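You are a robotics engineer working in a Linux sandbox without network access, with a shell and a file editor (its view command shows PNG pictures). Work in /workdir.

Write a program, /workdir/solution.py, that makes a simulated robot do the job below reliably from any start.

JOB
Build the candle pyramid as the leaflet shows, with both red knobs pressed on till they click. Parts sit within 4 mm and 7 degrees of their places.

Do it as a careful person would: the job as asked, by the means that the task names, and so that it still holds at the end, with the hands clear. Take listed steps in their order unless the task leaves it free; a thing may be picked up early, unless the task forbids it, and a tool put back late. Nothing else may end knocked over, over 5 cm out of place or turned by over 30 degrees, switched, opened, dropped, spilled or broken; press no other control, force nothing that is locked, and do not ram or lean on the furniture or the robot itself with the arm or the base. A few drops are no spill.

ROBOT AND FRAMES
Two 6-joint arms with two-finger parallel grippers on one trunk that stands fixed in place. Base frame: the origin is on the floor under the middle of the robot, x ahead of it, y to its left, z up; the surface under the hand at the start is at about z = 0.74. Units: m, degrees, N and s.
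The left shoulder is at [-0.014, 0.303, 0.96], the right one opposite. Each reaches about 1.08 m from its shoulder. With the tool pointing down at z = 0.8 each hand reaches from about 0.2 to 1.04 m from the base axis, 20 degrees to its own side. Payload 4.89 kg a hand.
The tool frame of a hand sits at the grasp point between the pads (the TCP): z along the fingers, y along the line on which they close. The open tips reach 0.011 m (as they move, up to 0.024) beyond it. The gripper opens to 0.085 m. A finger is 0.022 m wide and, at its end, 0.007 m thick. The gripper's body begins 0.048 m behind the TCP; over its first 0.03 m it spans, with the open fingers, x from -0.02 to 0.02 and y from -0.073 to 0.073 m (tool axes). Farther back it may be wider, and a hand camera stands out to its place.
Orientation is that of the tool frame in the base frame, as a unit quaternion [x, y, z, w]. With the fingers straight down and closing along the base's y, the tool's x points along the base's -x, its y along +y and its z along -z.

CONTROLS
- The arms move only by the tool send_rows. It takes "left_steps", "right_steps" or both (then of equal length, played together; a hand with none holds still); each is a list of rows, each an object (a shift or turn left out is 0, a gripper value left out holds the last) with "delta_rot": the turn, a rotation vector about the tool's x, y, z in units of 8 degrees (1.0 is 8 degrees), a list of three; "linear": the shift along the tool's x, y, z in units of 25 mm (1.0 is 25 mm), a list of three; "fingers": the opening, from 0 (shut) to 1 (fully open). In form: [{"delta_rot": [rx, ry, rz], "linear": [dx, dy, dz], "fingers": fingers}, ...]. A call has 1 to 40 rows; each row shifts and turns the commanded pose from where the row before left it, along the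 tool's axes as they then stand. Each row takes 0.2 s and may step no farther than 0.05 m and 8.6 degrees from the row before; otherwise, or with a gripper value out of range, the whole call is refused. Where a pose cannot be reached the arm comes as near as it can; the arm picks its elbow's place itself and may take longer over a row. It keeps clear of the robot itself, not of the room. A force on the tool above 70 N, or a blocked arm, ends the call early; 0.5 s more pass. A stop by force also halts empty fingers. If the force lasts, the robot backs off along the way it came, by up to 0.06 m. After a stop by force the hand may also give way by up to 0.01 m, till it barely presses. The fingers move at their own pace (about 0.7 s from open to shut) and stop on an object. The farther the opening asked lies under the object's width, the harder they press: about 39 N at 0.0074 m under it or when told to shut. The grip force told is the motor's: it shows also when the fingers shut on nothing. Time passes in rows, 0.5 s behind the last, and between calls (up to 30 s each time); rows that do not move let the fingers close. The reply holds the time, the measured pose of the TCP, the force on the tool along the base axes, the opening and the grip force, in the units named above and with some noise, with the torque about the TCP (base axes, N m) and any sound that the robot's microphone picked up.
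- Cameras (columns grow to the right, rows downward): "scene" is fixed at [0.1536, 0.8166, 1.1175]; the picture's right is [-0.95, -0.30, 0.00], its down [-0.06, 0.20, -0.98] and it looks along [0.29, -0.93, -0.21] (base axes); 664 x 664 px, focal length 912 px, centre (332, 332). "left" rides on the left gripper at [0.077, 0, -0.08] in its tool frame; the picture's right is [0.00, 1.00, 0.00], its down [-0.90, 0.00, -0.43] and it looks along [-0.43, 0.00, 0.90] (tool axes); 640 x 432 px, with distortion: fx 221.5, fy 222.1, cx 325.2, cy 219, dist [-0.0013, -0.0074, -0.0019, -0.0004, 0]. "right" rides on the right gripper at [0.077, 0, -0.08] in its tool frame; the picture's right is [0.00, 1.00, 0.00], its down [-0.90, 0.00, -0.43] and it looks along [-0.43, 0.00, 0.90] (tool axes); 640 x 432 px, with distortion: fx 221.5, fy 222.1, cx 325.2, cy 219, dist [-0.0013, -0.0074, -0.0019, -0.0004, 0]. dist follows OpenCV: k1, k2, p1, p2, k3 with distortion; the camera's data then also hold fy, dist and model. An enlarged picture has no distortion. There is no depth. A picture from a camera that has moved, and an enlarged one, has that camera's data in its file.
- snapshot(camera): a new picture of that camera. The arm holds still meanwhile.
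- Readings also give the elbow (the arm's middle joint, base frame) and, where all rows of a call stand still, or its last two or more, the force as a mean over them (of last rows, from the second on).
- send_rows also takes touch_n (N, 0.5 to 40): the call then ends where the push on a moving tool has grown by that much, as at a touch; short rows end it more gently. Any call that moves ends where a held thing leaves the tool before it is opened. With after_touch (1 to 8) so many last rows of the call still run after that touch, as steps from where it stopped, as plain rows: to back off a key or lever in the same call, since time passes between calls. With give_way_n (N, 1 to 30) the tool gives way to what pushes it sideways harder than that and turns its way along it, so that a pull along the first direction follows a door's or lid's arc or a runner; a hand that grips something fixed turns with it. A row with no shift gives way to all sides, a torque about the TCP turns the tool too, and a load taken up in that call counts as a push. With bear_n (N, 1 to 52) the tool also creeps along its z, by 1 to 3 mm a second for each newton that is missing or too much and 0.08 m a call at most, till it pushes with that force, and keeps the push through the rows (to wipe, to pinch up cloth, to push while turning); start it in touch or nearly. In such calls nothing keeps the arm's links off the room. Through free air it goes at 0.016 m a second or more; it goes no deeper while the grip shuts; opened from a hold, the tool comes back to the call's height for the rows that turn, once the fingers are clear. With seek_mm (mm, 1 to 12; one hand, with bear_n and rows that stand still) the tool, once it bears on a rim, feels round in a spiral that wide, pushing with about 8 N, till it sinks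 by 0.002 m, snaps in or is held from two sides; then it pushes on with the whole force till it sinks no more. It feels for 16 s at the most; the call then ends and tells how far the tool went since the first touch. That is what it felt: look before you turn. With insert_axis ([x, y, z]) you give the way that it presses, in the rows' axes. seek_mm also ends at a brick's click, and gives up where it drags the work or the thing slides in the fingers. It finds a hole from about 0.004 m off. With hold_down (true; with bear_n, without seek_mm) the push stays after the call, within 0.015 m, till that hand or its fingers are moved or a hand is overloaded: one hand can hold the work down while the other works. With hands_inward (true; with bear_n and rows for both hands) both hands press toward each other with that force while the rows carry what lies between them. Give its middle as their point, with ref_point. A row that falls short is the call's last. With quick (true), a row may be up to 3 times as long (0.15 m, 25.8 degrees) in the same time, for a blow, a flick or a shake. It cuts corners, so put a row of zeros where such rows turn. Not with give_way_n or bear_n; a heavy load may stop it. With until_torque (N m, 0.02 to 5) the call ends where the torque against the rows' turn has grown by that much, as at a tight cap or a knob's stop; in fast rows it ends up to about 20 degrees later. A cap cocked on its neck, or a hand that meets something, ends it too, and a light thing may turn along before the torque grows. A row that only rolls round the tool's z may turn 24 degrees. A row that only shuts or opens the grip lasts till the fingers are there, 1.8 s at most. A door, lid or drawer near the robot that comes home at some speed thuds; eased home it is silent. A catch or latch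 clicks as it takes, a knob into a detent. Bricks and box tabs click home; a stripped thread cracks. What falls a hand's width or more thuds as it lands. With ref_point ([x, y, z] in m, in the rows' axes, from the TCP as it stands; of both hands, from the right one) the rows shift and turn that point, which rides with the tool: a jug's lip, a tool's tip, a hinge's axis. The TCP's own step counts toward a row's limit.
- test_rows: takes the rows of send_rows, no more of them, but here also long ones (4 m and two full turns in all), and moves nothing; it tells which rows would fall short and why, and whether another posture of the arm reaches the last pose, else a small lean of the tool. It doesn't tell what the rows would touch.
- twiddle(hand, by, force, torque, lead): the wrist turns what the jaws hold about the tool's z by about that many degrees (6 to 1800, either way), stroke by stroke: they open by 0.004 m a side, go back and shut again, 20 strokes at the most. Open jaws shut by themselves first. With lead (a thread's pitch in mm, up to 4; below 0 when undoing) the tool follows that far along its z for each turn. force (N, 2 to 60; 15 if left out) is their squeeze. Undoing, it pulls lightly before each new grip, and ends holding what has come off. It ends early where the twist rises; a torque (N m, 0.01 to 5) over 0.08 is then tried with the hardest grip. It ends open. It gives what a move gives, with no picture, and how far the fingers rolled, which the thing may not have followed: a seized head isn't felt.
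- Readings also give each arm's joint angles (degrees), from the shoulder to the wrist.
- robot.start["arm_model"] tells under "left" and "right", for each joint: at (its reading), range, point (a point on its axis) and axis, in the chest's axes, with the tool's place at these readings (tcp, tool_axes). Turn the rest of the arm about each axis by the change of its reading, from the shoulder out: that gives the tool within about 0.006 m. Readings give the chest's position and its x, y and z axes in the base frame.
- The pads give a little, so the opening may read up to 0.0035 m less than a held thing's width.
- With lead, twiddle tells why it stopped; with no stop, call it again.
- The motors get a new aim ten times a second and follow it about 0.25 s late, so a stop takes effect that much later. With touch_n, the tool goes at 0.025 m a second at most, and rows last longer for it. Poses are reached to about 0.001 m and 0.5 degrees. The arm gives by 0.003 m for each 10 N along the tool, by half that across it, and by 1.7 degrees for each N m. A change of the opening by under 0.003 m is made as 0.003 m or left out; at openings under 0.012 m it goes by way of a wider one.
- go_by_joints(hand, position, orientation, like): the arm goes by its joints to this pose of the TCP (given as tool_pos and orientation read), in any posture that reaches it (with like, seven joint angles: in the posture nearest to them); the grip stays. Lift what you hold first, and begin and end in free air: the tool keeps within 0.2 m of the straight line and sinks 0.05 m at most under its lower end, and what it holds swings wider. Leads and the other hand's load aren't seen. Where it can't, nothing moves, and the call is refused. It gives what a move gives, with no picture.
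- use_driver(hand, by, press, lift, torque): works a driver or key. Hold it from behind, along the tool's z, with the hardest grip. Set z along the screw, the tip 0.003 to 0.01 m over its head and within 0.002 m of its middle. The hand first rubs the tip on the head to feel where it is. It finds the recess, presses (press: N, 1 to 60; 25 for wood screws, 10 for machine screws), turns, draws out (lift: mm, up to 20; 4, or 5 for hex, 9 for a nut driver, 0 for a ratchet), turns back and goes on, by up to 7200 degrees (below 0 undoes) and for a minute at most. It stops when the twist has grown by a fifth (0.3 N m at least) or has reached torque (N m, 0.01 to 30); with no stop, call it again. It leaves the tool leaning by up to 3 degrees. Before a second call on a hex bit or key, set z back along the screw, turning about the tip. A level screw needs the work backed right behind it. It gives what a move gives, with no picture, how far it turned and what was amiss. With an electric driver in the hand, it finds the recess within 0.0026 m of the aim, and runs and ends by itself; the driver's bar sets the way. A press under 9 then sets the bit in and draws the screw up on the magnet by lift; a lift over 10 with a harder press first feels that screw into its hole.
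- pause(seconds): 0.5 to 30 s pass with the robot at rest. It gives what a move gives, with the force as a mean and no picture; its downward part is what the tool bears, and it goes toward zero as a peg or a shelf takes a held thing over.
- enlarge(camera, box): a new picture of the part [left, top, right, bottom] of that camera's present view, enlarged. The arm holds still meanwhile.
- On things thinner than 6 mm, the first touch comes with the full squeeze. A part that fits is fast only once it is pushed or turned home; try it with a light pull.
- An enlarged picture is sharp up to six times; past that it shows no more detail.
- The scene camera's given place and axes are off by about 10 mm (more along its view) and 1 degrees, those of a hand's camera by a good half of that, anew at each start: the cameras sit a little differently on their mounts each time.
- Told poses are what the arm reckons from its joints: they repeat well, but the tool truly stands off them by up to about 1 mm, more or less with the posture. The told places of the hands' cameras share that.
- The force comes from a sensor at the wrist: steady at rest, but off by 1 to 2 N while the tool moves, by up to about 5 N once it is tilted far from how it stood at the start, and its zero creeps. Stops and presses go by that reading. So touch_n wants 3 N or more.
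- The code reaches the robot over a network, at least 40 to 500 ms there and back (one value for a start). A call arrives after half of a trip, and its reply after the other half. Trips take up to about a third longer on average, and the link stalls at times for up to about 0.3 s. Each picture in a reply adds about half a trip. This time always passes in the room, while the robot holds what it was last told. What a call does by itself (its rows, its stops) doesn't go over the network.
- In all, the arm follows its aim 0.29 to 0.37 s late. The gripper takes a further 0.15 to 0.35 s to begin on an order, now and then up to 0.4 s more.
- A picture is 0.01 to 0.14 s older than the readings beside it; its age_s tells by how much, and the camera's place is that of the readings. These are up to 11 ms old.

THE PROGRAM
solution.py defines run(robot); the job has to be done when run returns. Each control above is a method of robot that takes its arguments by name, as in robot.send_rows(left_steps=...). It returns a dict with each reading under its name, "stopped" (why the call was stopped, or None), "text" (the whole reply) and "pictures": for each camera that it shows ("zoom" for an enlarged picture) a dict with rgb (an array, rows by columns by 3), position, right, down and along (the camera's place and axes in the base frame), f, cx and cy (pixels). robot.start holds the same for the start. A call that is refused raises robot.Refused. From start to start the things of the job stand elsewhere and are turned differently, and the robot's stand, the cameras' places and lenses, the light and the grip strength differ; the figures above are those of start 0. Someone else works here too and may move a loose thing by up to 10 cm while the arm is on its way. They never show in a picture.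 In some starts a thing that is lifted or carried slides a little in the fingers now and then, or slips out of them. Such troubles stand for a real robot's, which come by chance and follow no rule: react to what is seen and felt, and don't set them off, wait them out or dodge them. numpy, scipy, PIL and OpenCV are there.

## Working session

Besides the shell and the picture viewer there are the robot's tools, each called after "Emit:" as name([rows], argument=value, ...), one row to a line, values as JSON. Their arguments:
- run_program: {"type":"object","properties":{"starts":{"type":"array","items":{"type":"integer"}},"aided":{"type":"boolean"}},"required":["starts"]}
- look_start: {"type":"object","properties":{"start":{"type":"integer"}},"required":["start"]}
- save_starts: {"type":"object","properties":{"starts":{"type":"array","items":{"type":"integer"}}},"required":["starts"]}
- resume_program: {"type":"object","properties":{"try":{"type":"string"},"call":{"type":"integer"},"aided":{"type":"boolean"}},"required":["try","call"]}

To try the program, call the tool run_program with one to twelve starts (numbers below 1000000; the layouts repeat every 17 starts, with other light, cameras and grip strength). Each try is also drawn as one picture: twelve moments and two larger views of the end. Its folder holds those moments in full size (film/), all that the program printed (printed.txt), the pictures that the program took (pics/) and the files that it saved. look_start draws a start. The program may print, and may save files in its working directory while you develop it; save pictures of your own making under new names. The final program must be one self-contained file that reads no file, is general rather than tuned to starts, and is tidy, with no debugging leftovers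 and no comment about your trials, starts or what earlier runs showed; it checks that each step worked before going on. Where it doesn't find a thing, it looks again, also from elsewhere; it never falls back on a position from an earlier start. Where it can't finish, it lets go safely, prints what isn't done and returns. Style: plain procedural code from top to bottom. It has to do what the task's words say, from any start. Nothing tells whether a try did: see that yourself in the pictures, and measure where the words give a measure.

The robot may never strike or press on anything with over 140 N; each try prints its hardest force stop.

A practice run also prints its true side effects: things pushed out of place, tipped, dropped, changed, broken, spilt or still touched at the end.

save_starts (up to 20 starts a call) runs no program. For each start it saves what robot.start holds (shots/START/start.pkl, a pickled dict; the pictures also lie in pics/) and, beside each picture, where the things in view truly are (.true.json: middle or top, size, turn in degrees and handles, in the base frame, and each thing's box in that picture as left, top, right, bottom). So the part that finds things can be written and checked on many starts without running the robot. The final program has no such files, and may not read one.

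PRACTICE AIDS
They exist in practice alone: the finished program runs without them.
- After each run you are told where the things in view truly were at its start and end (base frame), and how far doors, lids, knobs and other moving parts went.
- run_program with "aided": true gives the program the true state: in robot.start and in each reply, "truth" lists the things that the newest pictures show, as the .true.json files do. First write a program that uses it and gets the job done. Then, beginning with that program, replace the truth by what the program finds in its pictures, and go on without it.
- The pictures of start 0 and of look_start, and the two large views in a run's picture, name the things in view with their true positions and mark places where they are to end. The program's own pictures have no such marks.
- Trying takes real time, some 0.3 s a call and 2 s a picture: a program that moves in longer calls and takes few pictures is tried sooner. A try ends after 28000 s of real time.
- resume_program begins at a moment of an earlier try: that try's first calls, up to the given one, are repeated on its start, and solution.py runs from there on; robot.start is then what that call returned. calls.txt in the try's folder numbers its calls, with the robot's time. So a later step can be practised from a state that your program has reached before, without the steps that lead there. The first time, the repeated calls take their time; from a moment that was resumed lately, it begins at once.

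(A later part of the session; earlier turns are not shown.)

```bash
cd /workdir/dev; cat c_arm.py d_see.py
```

```text
# ---------------------------------------------------------------- the arms

def other(hand):
    return HANDS[hand == 'left']


def posture(hand, pose):
    """The arm's swing and its wrist's pitch, bend and roll at a tool pose, its stretch, and the lower links as balls."""
    side, (x, _, z, tcp) = SIDE[hand], pose[:3].T
    wrist = tcp - 0.242 * z
    out = wrist - shoulder[hand]
    swing = heading(out) - side * np.degrees(np.arcsin(min(1, 0.134 / np.hypot(out[0], out[1]))))
    ahead, across = toward(swing), toward(swing + 90)
    link = unit([z[1] * across[2] - z[2] * across[1], z[2] * across[0], z[0] * across[1] - z[1] * across[0]])
    far, high = (out - 0.1 * link) @ ahead, (out - 0.1 * link)[2]
    stretch = np.hypot(far, high)
    pitch = np.degrees(np.arctan2(-link[2], link @ ahead))
    roll = side * np.degrees(np.arctan2(pose[:3, 1] @ link, -x @ link))
    angles = np.array([swing, pitch, angle_between(side * z, across), roll])
    slope = np.arctan2(high, far) - np.arccos(np.clip((stretch ** 2 + 0.392 ** 2 - 0.425 ** 2) / (0.784 * stretch), -1, 1))
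    joint, forearm = wrist - 0.1 * link, np.cos(slope) * ahead + np.sin(slope) * Z
    centres = [wrist, wrist + 0.03 * link, joint, joint - side * 0.06 * across]
    centres += [joint - side * 0.127 * across - t * forearm for t in (0, 0.08, 0.16, 0.24)]
    return angles, stretch, np.column_stack([centres, np.full(len(centres), 0.058)])


def posture_axes(hand, angles):
    swing, pitch, bend, roll = angles
    return turn(Z, swing) @ turn(Y, pitch) @ turn(X, SIDE[hand] * (90 - bend)) @ pointing(0, 0, SIDE[hand] * roll)


def reachable(hand, pose, spare=0.0):
    """Tells whether a tool pose is within the joints' ranges, and clear of the upper arm, the stand and the other shoulder."""
    (swing, pitch, bend, roll), stretch, links = posture(hand, pose)
    if not (0.16 + spare < stretch < 0.810 - spare and abs(swing) < 80 and abs(pitch) < 80 and 25 < bend < 141 - 300 * spare
            and abs(roll) < 173 - 500 * spare):
        return False
    centres, radii = np.vstack([carry(pose, BULK[:, :3]), links[:4, :3]]), np.r_[BULK[:, 3], links[:4, 3]] + spare
    elbow = links[4, :3] + 0.392 * unit(links[5, :3] - links[4, :3])
    upper = np.linspace(shoulder[hand], elbow, 12) + SIDE[hand] * 0.135 * toward(swing + 90)
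    return ((cdist(centres, upper).min(1) > radii + 0.09).all() and np.hypot(upper[:, 0] + 0.15, upper[:, 1]).min() > 0.18
            and (np.hypot(*np.maximum(centres[:, ::2] - [0.15, 0.76], 0).T) > radii + 0.055).all()
            and np.linalg.norm(centres - shoulder[other(hand)], axis=1).min() > 0.3 and (links[2, :3] - shoulder[hand]) @ toward(swing) > 0.02)


def held(hand):
    return next((part for part in parts if part.get('hand') == hand), None)


def forget(part):
    parts[:] = [kept for kept in parts if kept is not part]


def note(reply):
    for hand in HANDS:
        axes = Rotation.from_quat(reply[hand + '_orientation']).as_matrix()
        reading[hand] = dict(pose=frame(reply[hand + '_tool_pos'], axes), width=reply[hand + '_gripper_width'],
                             force=np.array(reply[hand + '_contact_force']))
        if held(hand):
            held(hand)['pose'] = reading[hand]['pose'] @ held(hand)['grip']
    return reply


def within_reach(hand, pose):
    """The pose, drawn toward the shoulder as far as the arm needs."""
    excess = posture(hand, pose)[1] - 0.811
    return shifted(pose, 1.2 * excess * unit((shoulder[hand] - pose[:3, 3]) * [1, 1, 0])) if excess > 0 else pose


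def route(hand, start, goal, step=0.04):
    """Poses from start to goal, on an arc round the shoulder and with the wrist's joints turning evenly."""
    def coordinates(pose):
        out = pose[:3, 3] - shoulder[hand]
        return np.r_[np.hypot(out[0], out[1]), heading(out), out[2], posture(hand, pose)[0]]
    a, b = coordinates(start), coordinates(goal)
    n = int(np.linalg.norm((goal - start)[:3, 3]) / step) + 1
    while True:
        poses = [frame(shoulder[hand] + c[0] * toward(c[1]) + c[2] * Z, posture_axes(hand, c[3:])) for c in np.linspace(a, b, n + 1)[1:]]
        poses = [within_reach(hand, pose) for pose in poses]
        excess = max(max(np.arccos(min(1, ((p * q)[:3, :3].sum() - 1) / 2)) / np.radians(8.4), np.linalg.norm((p - q)[:3, 3]) / 0.048)
                     for p, q in zip([within_reach(hand, start)] + poses, poses))
        if excess < 1:
            return poses
        n = max(n + 1, int(n * excess))


def rows_for(hand, poses):
    steps = [inv(last) @ pose for last, pose in zip([command[hand], *poses], poses)]
    return [{'linear': (step[:3, 3] / 0.025).tolist(),
             'delta_rot': (Rotation.from_matrix(step[:3, :3]).as_rotvec(degrees=True) / 8).tolist()} for step in steps]


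def passable(robot, hand, poses):
    """Asks the robot whether the arm can go through these poses."""
    stride = len(poses) // 40 + 1
    reply = robot.test_rows(**{hand + '_steps': rows_for(hand, poses[::-stride][::-1])})
    if 'fall short' in reply['text']: log('   test', reply['text'])
    return 'fall short' not in reply['text']


def send(robot, hand, poses, width=None, rest=0, **options):
    """Runs the tool through the poses, then through so many rows of rest; tells whether a touch ended it."""
    poses = (poses or [command[hand]]) + (poses or [command[hand]])[-1:] * rest
    for first in range(0, len(poses), 40):
        rows = rows_for(hand, poses[first:first + 40])
        if width is not None and not first:
            rows[0]['fingers'] = min(1.0, width / 0.085)
        reply = note(robot.send_rows(**{hand + '_steps': rows}, **options))
        goal, part = poses[first + len(rows) - 1], held(hand)
        astray = 'short' in reply['text'] or not options and np.linalg.norm((goal - reading[hand]['pose'])[:3, 3]) > 0.01
        command[hand] = reading[hand]['pose'] if reply['stopped'] or astray else goal
        if astray: log('   astray', (goal - reading[hand]['pose'])[:3, 3] / MM, reply['text'][-300:])
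        if part and reading[hand]['width'] < (GRIP[part['kind']][3] - 5) * MM:
            log('   lost', reply['stopped'], reading[hand]['width'])
            forget(part)
            raise Trouble(f"the {part['kind']} slipped out of the fingers")
        if reply['stopped'] and options:
            return True
        if reply['stopped'] or astray:
            raise Trouble(f"the {hand} arm did not get there: {reply['stopped']}")
    return False


def go(robot, hand, goal, step=0.04, **options):
    return send(robot, hand, route(hand, command[hand], goal, step), **options)


def settle(robot, hand, goal):
    """Brings the tool to a pose near by, till the readings agree with it."""
    go(robot, hand, goal, step=0.02, rest=2)
    for _ in range(3):
        miss = (goal - reading[hand]['pose'])[:3, 3]
        if np.hypot(miss[0], miss[1]) < 0.2 * MM:
            break
        command[hand] = reading[hand]['pose']
        go(robot, hand, goal, rest=2)


def set_fingers(robot, hand, width):
    send(robot, hand, [], width=width, rest=1)
    return reading[hand]['width']

# ---------------------------------------------------------------- pictures

def as_view(hand, picture):
    tool = reading[hand]['pose']
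    return dict(hand=hand, tool=tool, camera=tool @ mount[hand], width=reading[hand]['width'], f=picture['f'],
                centre=np.array([picture['cx'], picture['cy']]) - 0.5, size=np.array(picture['rgb'].shape[1::-1]),
                image=cv2.GaussianBlur(picture['rgb'].astype(np.float32), (0, 0), 0.7) + 8)


def project(view, points):
    local = carry(inv(view['camera']), points)
    return view['centre'] + view['f'] * local[..., :2] / np.maximum(local[..., 2:], 0.01)


def box_round(hand, tool, points, margin):
    """The corners of the part of a hand camera's picture that shows these points."""
    local, size = carry(inv(tool @ mount[hand]), points), lens[hand]['size']
    depth = np.maximum(local[:, 2:], 0.03)
    pixels, pad = lens[hand]['centre'] + lens[hand]['f'] * local[:, :2] / depth, lens[hand]['f'] * margin / np.median(depth)
    low = np.clip(pixels.min(0) - pad, 0, size - 60)
    return low, np.clip(pixels.max(0) + pad, low + 60, size)


def look(robot, hand, points=None, thing=None, margin=0.012):
    """An undistorted picture from a hand's camera: all of its view, or enlarged on these points of a thing."""
    box = ((0, 0), lens[hand]['size']) if points is None else box_round(hand, reading[hand]['pose'], points, margin)
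    view = as_view(hand, robot.enlarge(camera=hand, box=np.ravel(box).astype(int).tolist())['pictures']['zoom'])
    view['near'] = depth_map(view, [part for part in parts if part is not thing])
    return view


def foreseen(hand, tool, points, thing):
    """The share of a thing's points that the camera would see with the tool at this pose."""
    low, high = box_round(hand, tool, points, 0.01)
    view = dict(tool=tool, camera=tool @ mount[hand], width=reading[hand]['width'], f=3 * lens[hand]['f'],
                centre=3 * (lens[hand]['centre'] - low), size=np.int32(3 * (high - low)))
    others = [dict(part, pose=tool @ part['grip']) if part.get('hand') == hand else part for part in parts if part is not thing]
    view['near'] = depth_map(view, others)
    return in_sight(view, points).mean()


def aimed(point, distance, axes):
    """The tool pose with these axes whose camera looks at the point from this far."""
    return frame(point - axes @ (distance * CAMERA[:3, 2] + CAMERA[:3, 3]), axes)


def sample(image, pixels):
    flat = pixels.reshape(-1, pixels.shape[-2], 2).astype(np.float32)
    values = cv2.remap(image, flat, None, cv2.INTER_LINEAR, borderMode=cv2.BORDER_REPLICATE)
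    return values.reshape(pixels.shape[:-1] + image.shape[2:])


def depth_map(view, others=()):
    """How near the view's own gripper and the other things are, at a quarter of the picture's size."""
    balls = hand_balls(round(view['width'], 3)).copy()
    balls[:, :3] = carry(view['tool'], balls[:, :3])
    skins = [carry(thing['pose'], SKIN[thing['kind']][::2]) for thing in others]
    balls = np.vstack([balls] + [np.column_stack([skin, np.full(len(skin), 2 * MM)]) for skin in skins])
    depth, pixels = carry(inv(view['camera']), balls[:, :3])[:, 2], project(view, balls[:, :3]) / 4
    size = view['f'] * balls[:, 3] / np.maximum(depth, 0.01) / 4
    near = np.full(view['size'][::-1] // 4 + 1, 9, np.float32)
    shown = np.flatnonzero((depth > 0.04) & (abs(pixels - view['size'] / 8) < view['size'] / 8 + size[:, None]).all(1))
    for i in shown[np.argsort(-depth[shown])]:
        cv2.circle(near, (round(pixels[i, 0]), round(pixels[i, 1])), int(size[i] + 1), float(depth[i]), -1)
    return near


def in_sight(view, points):
    pixels, depth = project(view, points), carry(inv(view['camera']), points)[:, 2]
    inside = (pixels > 5).all(1) & (pixels < view['size'] - 6).all(1) & (depth > 0.04)
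    cells = np.where(inside[:, None], pixels / 4 + 0.5, 0).astype(int)
    x, y, z = carry(inv(view['tool']), points).T
    pinched = (abs(abs(y) - view['width'] / 2) < 0.0015) & (abs(x) < 0.012) & (abs(z) < 0.026)
    return inside & ~pinched & (view['near'][cells[:, 1], cells[:, 0]] > depth - 0.004)


# ---------------------------------------------------------------- fitting a shape to the edges in pictures

MIX = np.array([[1 / 3, 1 / 3, 1 / 3], [2, -2, 0], [0, 1.5, -1.5]], np.float32)


def edge_profiles(view, pixels, normals, reach):
    """Offsets along each normal, and how sharply brightness and colour change there."""
    offsets = np.arange(-np.ceil(reach) - 3, np.ceil(reach) + 3.1, 0.5)
    line, along = pixels[:, None] + offsets[:, None] * normals[:, None], normals[:, None, ::-1] * [1, -1]
    profile = np.mean([sample(view['image'], line + k * along) for k in (-1.5, 0, 1.5)], axis=0)
    slope = 2 * ndimage.gaussian_filter1d(profile, 1.5, axis=1, order=1) / ndimage.gaussian_filter1d(profile, 8, axis=1)
    return offsets, np.linalg.norm(slope @ MIX.T, axis=2)


def contour(thing, pose, view, anchor):
    """The visible edge points of a thing, their pixels and normals, and their shift for a nudge of the anchor."""
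    curves = outline(thing['kind'], carry(inv(pose), view['camera'][:3, 3]) / MM)
    points = carry(pose, curves[:, :3] * MM)
    shown = in_sight(view, points) & (points[:, 2] > thing.get('floor', 0))
    points, tangents = points[shown], curves[shown, 3:] @ pose[:3, :3].T
    pixels = project(view, points)
    normals = unit(project(view, points + 1e-4 * tangents) - pixels)[:, ::-1] * [1, -1]
    moves = [np.tile(axis, (len(points), 1)) for axis in anchor[:3, :3].T]
    moves += [np.cross(axis, points - anchor[:3, 3]) for axis in anchor[:3, :3].T]
    slopes = np.column_stack([((project(view, points + 1e-5 * m) - pixels) * normals).sum(1) / 1e-5 for m in moves])
    return pixels, normals, slopes


def edge_peaks(offsets, strength, reach):
    """For each profile the offset and strength of the sharpest edge near its middle."""
    rated = np.sqrt(strength) * np.exp(-0.5 * (offsets / reach) ** 2)
    crest = (strength[:, 1:-1] > strength[:, :-2]) & (strength[:, 1:-1] >= strength[:, 2:])
    best, rows = (rated[:, 1:-1] * crest).argmax(1) + 1, np.arange(len(strength))
    a, b, c = (strength[rows, best + k] for k in (-1, 0, 1))
    return offsets[best] + 0.25 * np.clip((c - a) / np.maximum(2 * b - a - c, 1e-9), -1, 1), b


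def fit(thing, views, slack, anchor=None):
    """Moves a thing's pose onto the edges in the views; returns it and the share of its outline that was found.

    slack is how far off the pose may be, in mm along and degrees about the axes of the anchor.
    """
    anchor = thing['pose'] if anchor is None else anchor
    sigma, local = np.r_[np.multiply(slack[:3], MM), np.radians(slack[3:])] + 1e-7, inv(anchor) @ thing['pose']

    def contours(step):
        moved = nudged(anchor, step)
        found = [(view, *contour(thing, moved @ local, view, moved)) for view in views]
        return [c for c in found if len(c[1]) >= 8]

    def refine(step, reaches):
        share = 0.0
        for reach in reaches:
            found = contours(step)
            if not found:
                return 0.0, step
            peaks = [edge_peaks(*edge_profiles(view, pixels, normals, reach), reach) for view, pixels, normals, _ in found]
            (miss, strength), slopes = np.hstack(peaks), np.vstack([c[3] for c in found])
            trust, change = np.clip((strength - 0.012) / 0.03, 0, 1), np.zeros(6)
            for _ in range(4):
                weight = trust / (1 + ((miss - slopes @ change) / (0.3 * reach)) ** 2) ** 2 / 4
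                normal = slopes.T @ (weight[:, None] * slopes) + np.diag(sigma ** -2)
                change = np.linalg.solve(normal, slopes.T @ (weight * miss) - step / sigma ** 2)
            step, share = step + change, np.mean(trust * (abs(miss - slopes @ change) < 1.0))
        return share, step

    # Many random poses are rated on the edge profiles, and the best few are refined.
    trials, rating = np.random.default_rng(0).normal(size=(3000, 6)) * sigma, np.zeros(3000)
    trials[0], blur = 0, 1.5
    for view, pixels, normals, slopes in contours(np.zeros(6)):
        shifts = trials @ slopes.T
        reach = min(60, np.percentile(abs(shifts), 99) + 2)
        offsets, strength = edge_profiles(view, pixels, normals, reach)
        blur = max(blur, reach / 10)
        strength = ndimage.maximum_filter1d(np.minimum(strength, 0.08), int(reach / 5) + 1, axis=1)
        cells = np.clip(np.round((shifts - offsets[0]) * 2), 0, len(offsets) - 1).astype(int)
        rating += ndimage.gaussian_filter1d(strength, reach / 10 + 1, axis=1)[np.arange(len(pixels)), cells].sum(1)
    starts = [trials[0], *trials[np.argsort(-rating)[:4]]]
    step = max((refine(start, (2 * blur, 1.4 * blur, blur, 2)) for start in starts), key=lambda result: result[0])[1]
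    share, step = refine(step, (2, 1.5, 1.5))
    return nudged(anchor, step) @ local, share
```

```bash
cd /workdir/dev; cat e_find.py
```

```text
# ---------------------------------------------------------------- finding things by their colours

CELL = 0.0025


def tints(image):
    """Log brightness, red over green, and green over blue."""
    r, g, b = cv2.split(np.log(image))
    return cv2.merge([(r + g + b) / 3, r - g, g - b])


def learn_table_colour(hand, views):
    """Takes the table's colour in this hand's camera from a ring round the base."""
    ring = carry(world['base'], np.vstack([circle(0, 0, -20, r, 60)[:, :3] for r in (112, 120, 128)]) * MM)
    seen = [sample(tints(view['image']), project(view, ring)[None])[0, in_sight(view, ring)] for view in views]
    table_colour[hand] = np.median(np.vstack(seen), 0)
    for view in views:
        view.pop('colours', None)


def colours(view):
    """For each pixel how much it is of each of the colours, and last whether the gripper leaves it free."""
    if 'colours' not in view:
        light, red, yellow = cv2.split(tints(view['image']) - table_colour[view['hand']])

        def over(value, low, high):
            return np.clip((value - low) / (high - low), 0, 1)
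        free = np.uint8(view['near'] > 1)
        if 'leaflet' in world:
            sheet = carry(world['leaflet'], SKIN['leaflet'])
            sheet = project(view, sheet[carry(inv(view['camera']), sheet)[:, 2] > 0.02]) / 4
            if len(sheet):
                cv2.fillConvexPoly(free, cv2.convexHull(np.int32(sheet)), 0)
        free = cv2.erode(free, np.ones((3, 3), np.uint8))
        free = cv2.resize(free, None, fx=4, fy=4)[:light.shape[0], :light.shape[1]]
        layers = [over(red - yellow, 0.2, 0.5) * over(red, 0.25, 0.45),
                  over(red, -0.15, -0.35) * over(yellow, -0.2, -0.05),
                  over(red, 0.08, 0.15) * over(yellow, 0.08, 0.17) * over(red - yellow, 0.3, 0.15),
                  over(red + yellow, -0.04, -0.12) * over(red, -0.25, -0.15) * over(light, -0.75, -0.45),
                  over(light, -0.6, -1.0) * over(abs(red + 0.08), 0.3, 0.2) * over(yellow, 0.05, -0.05),
                  over(yellow, 0.04, 0.1) * over(red, 0.15, 0.1) * over(red, -0.1, -0.02) * over(yellow, 0.45, 0.35),
                  over(yellow - red, 0.3, 0.5) * over(red, -0.15, -0.05),
                  over(abs(red), 0.07, 0.04) * over(abs(yellow), 0.08, 0.05) * over(abs(light), 0.9, 0.6), np.ones_like(red)]
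        view['colours'] = cv2.merge([np.float32(layer * free) for layer in layers])
    return view['colours']


def atlas(views, centre, half):
    """A square of the table, on which level slices through the views are drawn as they are needed."""
    return dict(views=views, corner=np.subtract(centre[:2], half), size=int(2 * half / CELL), slices={})


def level_slice(chart, z):
    """The colours that the views show, on average, at each point of the chart at this height."""
    level = round(z / 0.004)
    if level not in chart['slices']:
        total = np.zeros((chart['size'], chart['size'], 9), np.float32)
        for view in chart['views']:
            back = inv(view['camera'])
            lens = np.array([[view['f'], 0, view['centre'][0]], [0, view['f'], view['centre'][1]], [0, 0, 1]])
            plane = lens @ np.column_stack([back[:3, 1] * CELL, back[:3, 0] * CELL, carry(back, [*chart['corner'], level * 0.004])])
            steps = np.arange(chart['size'])
            depth = np.float32(plane[2, 2] + plane[2, 0] * steps + plane[2, 1] * steps[:, None])
            seen = cv2.warpPerspective(colours(view), plane, total.shape[:2], flags=cv2.INTER_LINEAR | cv2.WARP_INVERSE_MAP)
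            total += seen * (depth > 0.05)[..., None]
        chart['slices'][level] = np.uint8(255 * total[..., :8] / (total[..., 8:] + 0.1 * len(chart['views']))).transpose(2, 0, 1).copy()
    return chart['slices'][level]


def marks(points, colour, weight):
    """Points (mm) of a pattern that should have a colour, or with a weight below zero should not."""
    return [(*point[:3], colour, weight / len(points)) for point in points]


def match(chart, pattern, attitudes, allowed=None, count=1):
    """The best places for a pattern of marks in any of the attitudes, as (score, pose), best first."""
    pattern, size = np.array(pattern), chart['size']
    best, which = np.zeros((size, size), np.float32), np.zeros((size, size), int)
    for k, attitude in enumerate(attitudes):
        score = np.zeros((size, size), np.float32)
        for point, (colour, weight) in zip(carry(attitude, pattern[:, :3] * MM), pattern[:, 3:]):
            i, j = np.round(point[:2] / CELL).astype(int)
            layer = level_slice(chart, max(point[2], TABLE))[int(colour), max(i, 0):size + min(i, 0), max(j, 0):size + min(j, 0)]
            score[max(-i, 0):size - max(i, 0), max(-j, 0):size - max(j, 0)] += np.float32(weight / 255) * layer
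        if allowed is not None:
            score *= allowed[k]
        which[score > best] = k
        best = np.maximum(best, score)
    found = []
    for _ in range(count):
        i, j = np.unravel_index(best.argmax(), best.shape)
        found.append((float(best[i, j]), shifted(attitudes[which[i, j]], [*(chart['corner'] + CELL * np.array([i, j])), 0])))
        cv2.circle(best, (int(j), int(i)), 8, 0, -1)
    return found


def covered(chart, things, margin=0.0):
    """The cells of the chart that lie under these things."""
    mask = np.zeros((chart['size'], chart['size']), np.uint8)
    for thing in things:
        cells = (carry(thing['pose'], SKIN[thing['kind']])[:, :2] - chart['corner']) / CELL
        cv2.fillConvexPoly(mask, cv2.convexHull(np.int32(cells[:, ::-1] + 0.5)), 1)
    return cv2.dilate(mask, disc(margin)) > 0


def disc(radius):
    return cv2.getStructuringElement(cv2.MORPH_ELLIPSE, (2 * round(radius / CELL) + 1,) * 2)


def brightness(views, pose, holes, z):
    """How bright the views are where a thing at this pose has its holes."""
    points = carry(pose, np.array([(x + dx, y + dy, z) for x, y in holes for dx, dy, _ in regular(4, 1.5, 0)]) * MM)
    seen = np.vstack([sample(view['image'], project(view, points)[None])[0, in_sight(view, points)] for view in views])
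    return seen.mean() if len(seen) else np.inf


def find_base(views):
    """The base's pose as these views show it, or None."""
    chart = atlas(views, [0.6, 0], 0.6)
    rim = regular(8, 82, 0, 22.5)
    rough = marks(rim + regular(4, 62, 0, 90), ORANGE, 1) + marks(regular(16, 118, -20), ORANGE, -1)
    score, pose = match(chart, rough, [frame(BASE * Z)])[0]
    if score < 0.3:
        return None
    cups = [(x + dx, y + dy, 1) for x, y in CUPS for dx, dy, _ in regular(4, 11, 0)]
    pattern = marks(cups, BRASS, 1) + marks([(0, 72, 0), (0, -72, 0), (82, 0, 0), (-82, 0, 0)], ORANGE, 0.3)
    score, pose = match(atlas(views, pose[:3, 3], 0.12), pattern, [frame(BASE * Z, turn(Z, a)) for a in range(0, 90, 3)])[0]
    fits = [fit(dict(kind='base', pose=spun(pose, a)), views, (3, 3, 3, 0.3, 0.3, 1.5)) for a in (0, 90)]
    pose, share = min(fits, key=lambda result: brightness(views, result[0], POSTS, 0))
    return pose if share > 0.3 else None


def find_furnishings(views):
    """Finds the leaflet and the two peg boards."""
    middle, up, across = world['base'][:3, 3], unit(LEAFLET[3] - LEAFLET[0]), np.linspace(-190, 190, 7)
    rim = [y * Y + 10 * up for y in across] + [y * Y + h * up for y in (-195, 195) for h in (50, 90, 130)]
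    beside = [(-14, y, 0) for y in across] + [y * Y + h * up for y in (-228, 228) for h in (10, 50, 90)]
    attitudes = [frame(TABLE * Z, turn(Z, heading(middle) + a)) for a in range(-90, 90, 3)]
    score, pose = match(atlas(views, middle, 0.55), marks(rim, WHITE, 1) + marks(beside, WHITE, -1), attitudes)[0]
    log('leaflet', score)
    if score > 0.5:
        world['leaflet'] = fit(dict(kind='leaflet', pose=pose), views, (4, 4, 0, 0, 1, 1.5))[0]
    for view in views:
        view.pop('colours', None)
    chart = atlas(views, middle, 0.55)
    for kind, (a, b) in PLATE.items():
        pattern = marks(lines(rectangle(a - 8, b - 8, 0), 6), PALE, 1) + marks(lines(rectangle(a + 10, b + 10, -10), 6), PALE, -1)
        score, pose = match(chart, pattern, [frame(BOARD * Z, turn(Z, a)) for a in range(0, 180, 3)])[0]
        pose, share = fit(dict(kind=kind, pose=pose), views, (3, 3, 0, 0, 0, 1.5))
        log(kind, score, share)
        if score > 0.3 and share > 0.4:
            world[kind] = pose


def spine(*heights):
    return [z * Z for z in heights]


def rings(radius, *heights):
    return [point for z in heights for point in regular(4 if radius < 30 else 12, radius, z, 45)]


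COUNT = {'turntable': 1, 'beam': 1, 'candle': 4, 'knob': 2, 'wheel': 1, 'spindle': 1, 'pillar': 2, 'tree': 1, 'snowman': 1}
SUNK = {'turntable': 10, 'candle': 11, 'pillar': 10, 'spindle': 11, 'tree': 7, 'snowman': 7}
FIGURES = ('tree', 'snowman')
PERIOD = {'turntable': 180, 'beam': 180, 'wheel': 36}
LYING = {'tree': [(99, 15), (60, 20)], 'snowman': [(99, 15), (60, 20)], 'candle': [(90, 10)], 'pillar': [(90, 5)],
         'spindle': [(90, 3)], 'turntable': [(13, 45)]}
PATTERN = {
    'turntable': marks(rings(42, 19), WHITE, 0.7) + marks(spine(25, 32), ORANGE, 0.3) + marks(rings(62, 19), WHITE, -0.7),
    'beam': marks([(x, y, 9) for x in (-80, -50, -20, 20, 50, 80) for y in (-7, 7)], GREEN, 1)
    + marks([(x, y, 6) for x in (-70, 0, 70) for y in (-22, 22)] + [(-95, 0, 6), (95, 0, 6)], GREEN, -1),
    'wheel': marks(rings(6, 20, 28, 36), ORANGE, 0.7) + marks(rings(60, 10), PALE, 0.3) + marks(rings(32, 15) + spine(70, 80, 90), ORANGE, -0.7),
    'candle': marks(rings(3, 16, 30, 42, 54), RED, 1) + marks(rings(16, 20, 45), RED, -0.7),
    'knob': marks(rings(7, 6, 14), RED, 1) + marks(rings(20, 9), RED, -0.5) + marks(spine(44, 52), RED, -0.7),
    'pillar': marks(rings(5, 20, 45, 65, 85, 105), ORANGE, 1) + marks(rings(19, 30, 70, 100), ORANGE, -1),
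    'spindle': marks(spine(*range(16, 140, 12)), ORANGE, 1) + marks(rings(10, 30, 70, 110), ORANGE, -1),
    'tree': marks(rings(7, 17) + rings(4, 31) + spine(38, 44), GREEN, 0.75) + marks(spine(4, 8), ORANGE, 0.25)
    + marks(rings(21, 18) + rings(15, 44) + spine(-4, 2, 64), GREEN, -0.5),
    'snowman': marks(rings(6, 17) + spine(24, 37), WHITE, 0.6) + marks(spine(47, 50), BLACK, 0.25) + marks(spine(3, 5), ORANGE, 0.15)
    + marks(rings(21, 18) + rings(17, 38) + spine(-4, 50, 62), WHITE, -0.7)}


def attitudes_of(kind):
    """The ways in which a part may stand or lie with its middle over the origin, each with the height of the ground."""
    found = [(frame((BOARD - SUNK[kind] * MM) * Z), BOARD)] if kind in SUNK else []
    for ground in (TABLE, BOARD):
        if kind in ('beam', 'knob', 'wheel'):
            found += [(frame(ground * Z, turn(Z, a)), ground) for a in (range(0, 180, 4) if kind == 'beam' else [0])]
        for slant, step in LYING.get(kind, ()):
            pose = frame(axes=turn(Y, slant)) @ frame(-middle_of(kind))
            pose = raised(pose, ground - carry(pose, SKIN[kind])[:, 2].min())
            found += [(frame(axes=turn(Z, a)) @ pose, ground) for a in range(0, 360, step)]
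    return found


def middle_of(kind):
    return SKIN[kind][:, 2].max() / 2 * Z


def slabs():
    return [dict(kind=kind, pose=world[kind]) for kind in ('base', *PLATE) if kind in world]


def table_top(chart):
    """The cells of the chart that are on the table: the outline round all bare wood that adjoins the slabs."""
    wood = cv2.morphologyEx(np.uint8(level_slice(chart, TABLE)[BARE] > 150), cv2.MORPH_OPEN, disc(0.008))
    labels = cv2.connectedComponents(wood | covered(chart, slabs(), 0.025))[1]
    cells = np.argwhere(np.isin(labels, labels[covered(chart, slabs())]))
    return cv2.dilate(cv2.fillConvexPoly(0 * wood, cv2.convexHull(np.int32(cells[:, ::-1])), 1), disc(0.01)) > 0


def find_loose(chart, kind, count):
    """Up to so many parts of a kind, at places that no known part takes up."""
    free, high = table_top(chart) & ~covered(chart, parts, 0.005), covered(chart, slabs())
    if kind in ('wheel', 'pillar', 'spindle'):
        free &= ~covered(chart, slabs()[:1])
    masks = {TABLE: free & ~covered(chart, slabs()), BOARD: free & cv2.dilate(np.uint8(high), disc(0.005)).astype(bool)}
    attitudes, grounds = zip(*attitudes_of(kind))
    found = []
    for score, pose in match(chart, PATTERN[kind], attitudes, [masks[ground] for ground in grounds], count):
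        log('  found', kind, score, carry(pose, middle_of(kind)), round(tilt(pose)))
        if score > 0.33:
            found.append(dict(kind=kind, pose=pose, floor=BOARD if kind in SUNK and tilt(pose) < 1 else 0))
    return found


def find_cloth(chart):
    """Points all through the room that a green cloth may take up."""
    green = np.uint8(level_slice(chart, TABLE + 0.008)[GREEN] > 130) & ~covered(chart, parts, 0.003)
    region = cv2.dilate(cv2.morphologyEx(green, cv2.MORPH_OPEN, disc(0.018)), disc(0.025)) & ~covered(chart, parts, 0.003)
    points = []
    for z in np.arange(TABLE + 0.004, 0.88, 0.008):
        layers = level_slice(chart, z).astype(int)
        cells = 2 * np.argwhere((region & (layers[GREEN] > 60) & (layers[GREEN] + layers[WHITE] > 170))[::2, ::2])
        points.append(np.column_stack([chart['corner'] + CELL * cells, np.full(len(cells), z)]))
    return np.vstack(points)


def refit(part, views, slack):
    """A part's pose from views of it, and the share of its outline found; it may be some slack (mm) off."""
    kind, pose = part['kind'], part['pose']
    if tilt(pose) > 8:
        return fit(part, views, (slack, slack, slack, 3 * slack, 3 * slack, 0), pose @ frame(middle_of(kind)))
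    starts, spin = [pose], 3 if kind in PERIOD else 0
    if kind == 'wheel':
        starts = [spun(pose, a) for a in (0, 9, 18, 27)]
    if kind == 'turntable':
        pose = fit(part, views, (slack, slack, 0.7, 0.5, 0.5, 5))[0]
        starts = [min((spun(pose, a) for a in range(-90, 90, 2)), key=lambda p: brightness(views, p, NICHES, 19))]
    fits = [fit(dict(part, pose=start), views, (slack, slack, 0.7, 1, 1, spin)) for start in starts]
    return max(fits, key=lambda result: result[1])


def find_all(views):
    """Takes stock of the furnishings and of all parts that are not yet built in."""
    find_furnishings(views)
    chart = atlas(views, world['base'][:3, 3], 0.55)
    for kind, count in COUNT.items():
        for part in find_loose(chart, kind, count - sum(part['kind'] == kind for part in parts)):
            if tilt(part['pose']) < 8:
                part['pose'] = refit(part, views, 2.5)[0]
            parts.append(part)
    world['cloth'] = find_cloth(chart)
    bare = (level_slice(chart, TABLE)[BARE] > 100) & table_top(chart)
    bare = cv2.morphologyEx(np.uint8(bare | covered(chart, slabs() + parts, 0.02)), cv2.MORPH_CLOSE, disc(0.01))
    world['table'] = chart['corner'] + 4 * CELL * np.argwhere(cv2.erode(bare, disc(0.045), borderValue=0)[::4, ::4])
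```

```bash
cd /workdir/dev; cat f_plan.py g_start.py
```

```text
# ---------------------------------------------------------------- routes and grasps

# For each kind: where along its axis it is gripped (from, best, to), its width there, how far the finger tips
# pass that point, and the height on the part under which the tips must not go (all mm).
GRIP = {'tree': (15, 17, 19, 26, 8, 6), 'snowman': (16, 18, 20, 25, 8, 6), 'candle': (35, 45, 53, 14, 12, 20),
        'pillar': (89, 98, 106, 18, 12, 20), 'spindle': (100, 118, 132, 8, 15, 30), 'turntable': (25, 30, 35, 22, 8, 20.5),
        'wheel': (27, 32, 36, 18, 7.5, 23), 'knob': (9, 9, 9, 24, 6.5, 1.5), 'beam': (6, 6, 9, 24, 4, 1.5)}


def obstacles(without=None, cloth=False):
    things = [dict(kind=kind, pose=world[kind]) for kind in ('base', 'leaflet', *PLATE) if kind in world]
    things += [part for part in parts if part is not without and not part.get('hand')]
    points = [carry(thing['pose'], SKIN[thing['kind']]) for thing in things]
    return cKDTree(np.vstack(points + [world['cloth']] * cloth))


def laden_balls(hand, width):
    """The gripper, and what it holds, as balls in the tool frame."""
    balls, part = hand_balls(round(width, 3)), held(hand)
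    if part:
        points = carry(part['grip'], SKIN[part['kind']][::7])
        balls = np.vstack([balls, np.column_stack([points, np.full(len(points), MM)])])
    return balls


def gaps(hand, pose, balls, tree):
    """How far each of the balls, and of the arm's lower links, is from the table and the things on it."""
    links = posture(hand, pose)[2]
    centres, radii = np.vstack([carry(pose, balls[:, :3]), links[:, :3]]), np.r_[balls[:, 3], links[:, 3]]
    distance = np.minimum(centres[:, 2] - TABLE, radii + 0.02)
    for group, bound in ((radii < 0.012, 0.032), (radii >= 0.012, 0.08)):
        distance[group] = np.minimum(distance[group], tree.query(centres[group], distance_upper_bound=bound)[0])
    return distance - radii


def fly(robot, hand, goal, width=None):
    """Goes to a pose by the lowest way that is clear of everything."""
    start, tree = command[hand], obstacles(cloth=True)
    balls = laden_balls(hand, max(reading[hand]['width'], width or 0))
    ends = min(gaps(hand, pose, balls, tree).min() for pose in (start, goal))
    lowest, ways = max(start[2, 3], goal[2, 3]), []
    for out, rise in itertools.product((0, 0.08, 0.16), (None, 0, 0.02, 0.04, 0.07, 0.1, 0.14, 0.19)):
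        over = [pose if rise is None else within_reach(hand, raised(pose, lowest + rise - pose[2, 3])) for pose in (start, goal)]
        if out:
            middle = route(hand, *over, 0.02)
            middle = middle[len(middle) // 2]
            over.insert(1, within_reach(hand, shifted(middle, out * toward(heading(middle[:3, 3] - shoulder[hand])))))
        passed = [over[0]] + [pose for a, b in zip(over, over[1:]) for pose in route(hand, a, b, 0.012)]
        gap = min(gaps(hand, pose, balls, tree).min() for pose in passed)
        corners = [start, *over, goal]
        poses = [pose for a, b in zip(corners, corners[1:]) if not np.allclose(a, b, atol=1e-5) for pose in route(hand, a, b) + [b]] or [goal]
        if gap > (0.014 if rise is not None or ends < 0.007 else min(0.014, ends - 0.001)) and passable(robot, hand, poses):
            break
        ways += [(gap, poses)] * bool(0.002 < gap <= 0.014)
    else:
        poses = next((way for _, way in sorted(ways, key=lambda way: -way[0]) if passable(robot, hand, way)), None)
    if poses is None:
        raise Trouble(f'the {hand} hand has no clear way')
    send(robot, hand, poses, width=width)


def parking(hand):
    swing = np.clip(heading(world['base'][:3, 3] - shoulder[hand]) - 65 * SIDE[hand], -55, 30)
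    return frame([*(shoulder[hand] + 0.42 * toward(swing))[:2], 1.06], pointing(swing))


def park(robot, hand):
    if apart(command[hand], parking(hand)) > 0.03:
        fly(robot, hand, parking(hand))


def make_room(robot, hand):
    """Parks the other arm."""
    park(robot, other(hand))


def opening(kind):
    return (GRIP[kind][3] + 12) * MM


def plain_grip(kind, slant):
    """A part's pose in the tool, when the tool is so many degrees off its axis (above zero, with the camera high)."""
    _, place, _, width, bite, lowest = GRIP[kind]
    axes = turn(Y, 180 - slant)
    corner = place - bite * abs(axes[2, 2]) - 11 * abs(axes[0, 2])
    return frame((finger_reach(width * MM) - bite * MM) * Z, axes) @ frame(-(place + max(0, lowest - corner)) * MM * Z)


def firmness(kind, grip):
    """How far (mm) inside the pads' edges they touch the part."""
    low, _, high, width, _, _ = GRIP[kind]
    x, _, z = carry(grip, np.linspace(low, high, 15)[:, None] * MM * Z).T / MM
    return np.minimum(11 - abs(x), finger_reach(width * MM) / MM - z).max()


def risk(hand, pose, kind, rise, tree, cloth):
    """A rating of the way straight down to a pose with the fingers a little open; infinite where it cannot be gone."""
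    if not (reachable(hand, pose) and reachable(hand, raised(pose, rise), 0.002)):
        return np.inf
    balls = hand_balls(round(opening(kind), 3))
    (_, pitch, _, roll), stretch, links = posture(hand, pose)
    needed = np.where(np.r_[balls[:, 3], links[:, 3]] > 0.0045, 0.005, 0.0007)
    total = 25 * max(0, stretch - 0.77) + 0.01 * max(0, abs(roll) - 130)
    for height in np.arange(0, rise, 0.012):
        gap = gaps(hand, raised(pose, height), balls, tree) - needed
        if gap.min() < 0:
            return np.inf
        total += 0.03 * (np.maximum(0, 1 - gap / 0.01) ** 2).sum()
    if cloth.n:
        total += 0.05 * (cloth.query(carry(pose, balls[:, :3]), distance_upper_bound=0.045)[0] < balls[:, 3] + 0.004).sum()
    return total


def rise_for(kind, pose, tool):
    """How far the tool has to rise for the finger tips to be well over a part."""
    tips = carry(tool, hand_balls(round(opening(kind), 3))[:, :3])[:, 2].min()
    return max(0.03, carry(pose, SKIN[kind])[:, 2].max() + 0.012 - tips)


def choose_grasp(part, seat, depth, limit=np.inf):
    """The best way to take a part so that it can be put straight into a seat: hand, grip, and both tool poses."""
    kind, pose, best = part['kind'], part['pose'], dict(cost=limit)
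    tree, cloth = obstacles(part), cKDTree(world['cloth'])
    tips = hand_balls(GRIP[kind][3] * MM)
    tips = np.vstack([balls[balls[:, 2] > 0.012] for balls in (tips, hand_balls(round(opening(kind), 3)))])
    if tilt(pose) < 30:
        spins = np.arange(0, 360, 180 if kind == 'beam' else 15)
    else:
        spins = heading(pose[2, :3]) + np.array([0, 12, -12, 25, -25, 180, 192, 168, 205, 155])
    effort = {a: 0.00035 * ((tilt(pose) - a) ** 2 + (tilt(seat) - a) ** 2) + 0.004 * a for a in np.arange(0, 100, 7.5)}
    slants = [sign * a for a in sorted(effort, key=effort.get) for sign in ((-1, 1) if a else (1,)) if abs(tilt(seat) - a) < 70]
    for slant, hand in itertools.product(slants, HANDS):
        rough = effort[abs(slant)] + 0.3 * (apart(command[hand], parking(hand)) < 0.03)
        places = {}
        for spin in spins:
            tool = spun(pose, spin) @ inv(plain_grip(kind, slant))
            if rough > best['cost'] or tool[2, 2] > -0.4 or not reachable(hand, tool):
                continue
            for _ in range(5):
                tool = raised(tool, max(0, 0.0013 - gaps(hand, tool, tips, tree).min()))
            grip, rise = inv(tool) @ pose, rise_for(kind, pose, tool)
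            firm = firmness(kind, grip)
            cost = rough + 0.25 * max(0, 6.5 - firm) ** 2 + 0.002 * posture_change(hand, tool)
            cost += sum(0.7 for tried in failed if tried[:2] == (kind, hand) and (tried[2] * tool)[:3, :3].sum() > 2.7)
            if firm > 2 and cost < best['cost']:
                cost += risk(hand, tool, kind, rise, tree, cloth)
            if firm <= 2 or cost >= best['cost']:
                continue
            for turned in np.arange(0, 360, PERIOD[kind]) if kind in PERIOD else np.arange(0, 360, 15) - spin:
                key = (round(turned + spin) % 360, *np.round(grip[:3, 3], 3))
                if key not in places:
                    place = spun(seat, turned) @ inv(grip)
                    lift = max(rise_for(kind, seat, place), depth + 0.015)
                    places[key] = place, risk(hand, raised(place, 0.003 if kind in FIGURES else 0.001), kind, lift, tree, cloth)
                if cost + places[key][1] < best['cost']:
                    best = dict(cost=cost + places[key][1], hand=hand, grip=grip, pick=tool, rise=rise, place=places[key][0],
                                turned=turned, slant=slant, firm=firm)
    return best if 'hand' in best else None


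def resting_places(part):
    """Poses in which a part can be laid down on a clear spot of the table, nearest to the base first."""
    kind, things = part['kind'], obstacles(part, cloth=True).data
    room = cKDTree(things[:, :2]).query(world['table'])[0] - np.linalg.norm(SKIN[kind] - middle_of(kind), axis=1).max()
    spots = sorted(world['table'][room > 0.025], key=lambda spot: np.linalg.norm(spot - world['base'][:2, 3]))
    chosen = []
    for spot in spots:
        if len(chosen) < 5 and all(np.linalg.norm(spot - earlier) > 0.07 for earlier in chosen):
            chosen.append(spot)
    attitude = next(pose for pose, ground in attitudes_of(kind) if ground == TABLE)
    return [frame([*spot, 0], turn(Z, a)) @ attitude for spot in chosen for a in range(0, 360, 30)]


def choose_relay(part, seat, depth, limit):
    """A pose on the table from which a part is much easier to put into its seat, and the way to lay it there."""
    best = None, None
    for rest in resting_places(part):
        kept, part['pose'] = part['pose'], rest
        onward = choose_grasp(part, seat, depth, min(limit, 3))
        part['pose'] = kept
        plan = onward and choose_grasp(part, rest, 0, limit - onward['cost'])
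        if plan:
            best, limit = (rest, plan), plan['cost'] + onward['cost'] - 0.3
            if plan['cost'] < 1.3:
                break
    return best


def posture_change(hand, pose):
    return abs(posture(hand, pose)[0] - posture(hand, command[hand])[0])[1:].sum()

# ---------------------------------------------------------------- getting ready

def wake(robot):
    note(robot.start)
    parts.clear()
    failed.clear()
    world.clear()
    world['cloth'] = np.zeros((0, 3))
    for hand in HANDS:
        command[hand], mount[hand] = reading[hand]['pose'], CAMERA
        picture = robot.start['pictures'][hand]
        lens[hand] = dict(f=picture['f'], centre=np.array([picture['cx'], picture['cy']]), size=np.array(picture['rgb'].shape[1::-1]))
        table_colour[hand] = np.float32([4.93, 0.10, 0.14])
        shoulder[hand] = np.add(robot.start['chest position'], robot.start['arm_model'][hand]['point'][0])


def calibrate(robot, hand):
    """Looks at the base from several sides and works out how the camera really sits on the hand."""
    middle, seen = world['base'][:3, 3], []
    yaw = heading(middle - shoulder[hand]) - 9 * SIDE[hand]
    for roll, lean, distance in ((0, 25, 0.34), (-80, 0, 0.27), (-150, 0, 0.30), (0, -15, 0.24), (80, 0, 0.27), (150, 10, 0.30)):
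        poses = [aimed(middle, distance + extra, pointing(yaw, lean + more, roll)) for more in (0, 10, 20, 30, 40) for extra in (0, 0.04, 0.08)]
        poses = [p for p in poses if reachable(hand, p, 0.01) and p[2, 3] > 0.925]
        if not poses:
            continue
        fly(robot, hand, poses[0])
        view = look(robot, hand, carry(world['base'], SKIN['base']), margin=0.03)
        pose = find_base([view])
        if pose is None:
            continue
        pose, share = fit(dict(kind='base', pose=pose), [view], (1, 1, 2, 0.7, 0.7, 0.3))
        if abs(wrap(heading(pose[:3, 0]) - heading(world['base'][:3, 0]))) > 90:
            pose = spun(pose, 180)
        seen.append((view['tool'], inv(view['camera']) @ pose))
        world['base'] = pose
        learn_table_colour(hand, [view])
        log('cal', hand, roll, poses[0][:3, 3], pose[:3, 3], share)
    if len(seen) < 3:
        raise Trouble(f'the {hand} camera could not be calibrated')
    level = frame([*world['base'][:2, 3], BASE], turn(Z, heading(world['base'][:3, 0])))

    def misfit(x):
        base = nudged(level, np.r_[x[6:9], 0, 0, x[9]])
        errors = [inv(base) @ tool @ nudged(CAMERA, x[:6]) @ local for tool, local in seen]
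        errors = [np.r_[e[:3, 3] / 0.00015, Rotation.from_matrix(e[:3, :3]).as_rotvec(degrees=True) / [0.12, 0.12, 0.06]] for e in errors]
        return np.r_[np.ravel(errors), x[:3] / 0.007, x[3:6] / 0.01, x[8] / 0.0005]
    result = least_squares(misfit, np.zeros(10), loss='soft_l1', f_scale=2, x_scale='jac')
    mount[hand], world['base'] = nudged(CAMERA, result.x[:6]), nudged(level, np.r_[result.x[6:9], 0, 0, result.x[9]])
    log('mount', hand, result.x[:3] / MM, np.degrees(result.x[3:6]), world['base'][:3, 3], heading(world['base'][:3, 0]), np.sqrt(np.mean(result.fun ** 2)))


def overview(robot, hand):
    """Whole pictures from above this hand's side of the base."""
    middle, views = world['base'][:3, 3], []
    for angle, far, lean in ((0, 0.06, 0), (30, 0.28, 12), (80, 0.32, 4), (125, 0.26, -8)):
        spot = np.r_[(middle + far * toward(heading(-middle) + SIDE[hand] * angle))[:2], 1.05]
        yaw = heading(spot - shoulder[hand]) - 10 * SIDE[hand]
        poses = [frame(spot - pull * toward(yaw), pointing(yaw, lean + 100 * pull)) for pull in (0, 0.04, 0.08, 0.12, 0.16)]
        poses = [p for p in poses if reachable(hand, p, 0.01)]
        if poses:
            fly(robot, hand, poses[0])
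            views.append(look(robot, hand))
    return views


def get_ready(robot):
    """Finds the base, calibrates both cameras on it, and takes stock of the table."""
    wake(robot)
    found = [pose for pose in (find_base([look(robot, hand)]) for hand in HANDS) if pose is not None]
    if not found:
        raise Trouble('the base was not found')
    world['base'], views = found[0], []
    for hand in ('right', 'left'):
        make_room(robot, hand)
        calibrate(robot, hand)
        seen = overview(robot, hand)
        log('overview', hand, [v['n'] for v in seen])
        learn_table_colour(hand, seen)
        views += seen
    find_all(views)
```

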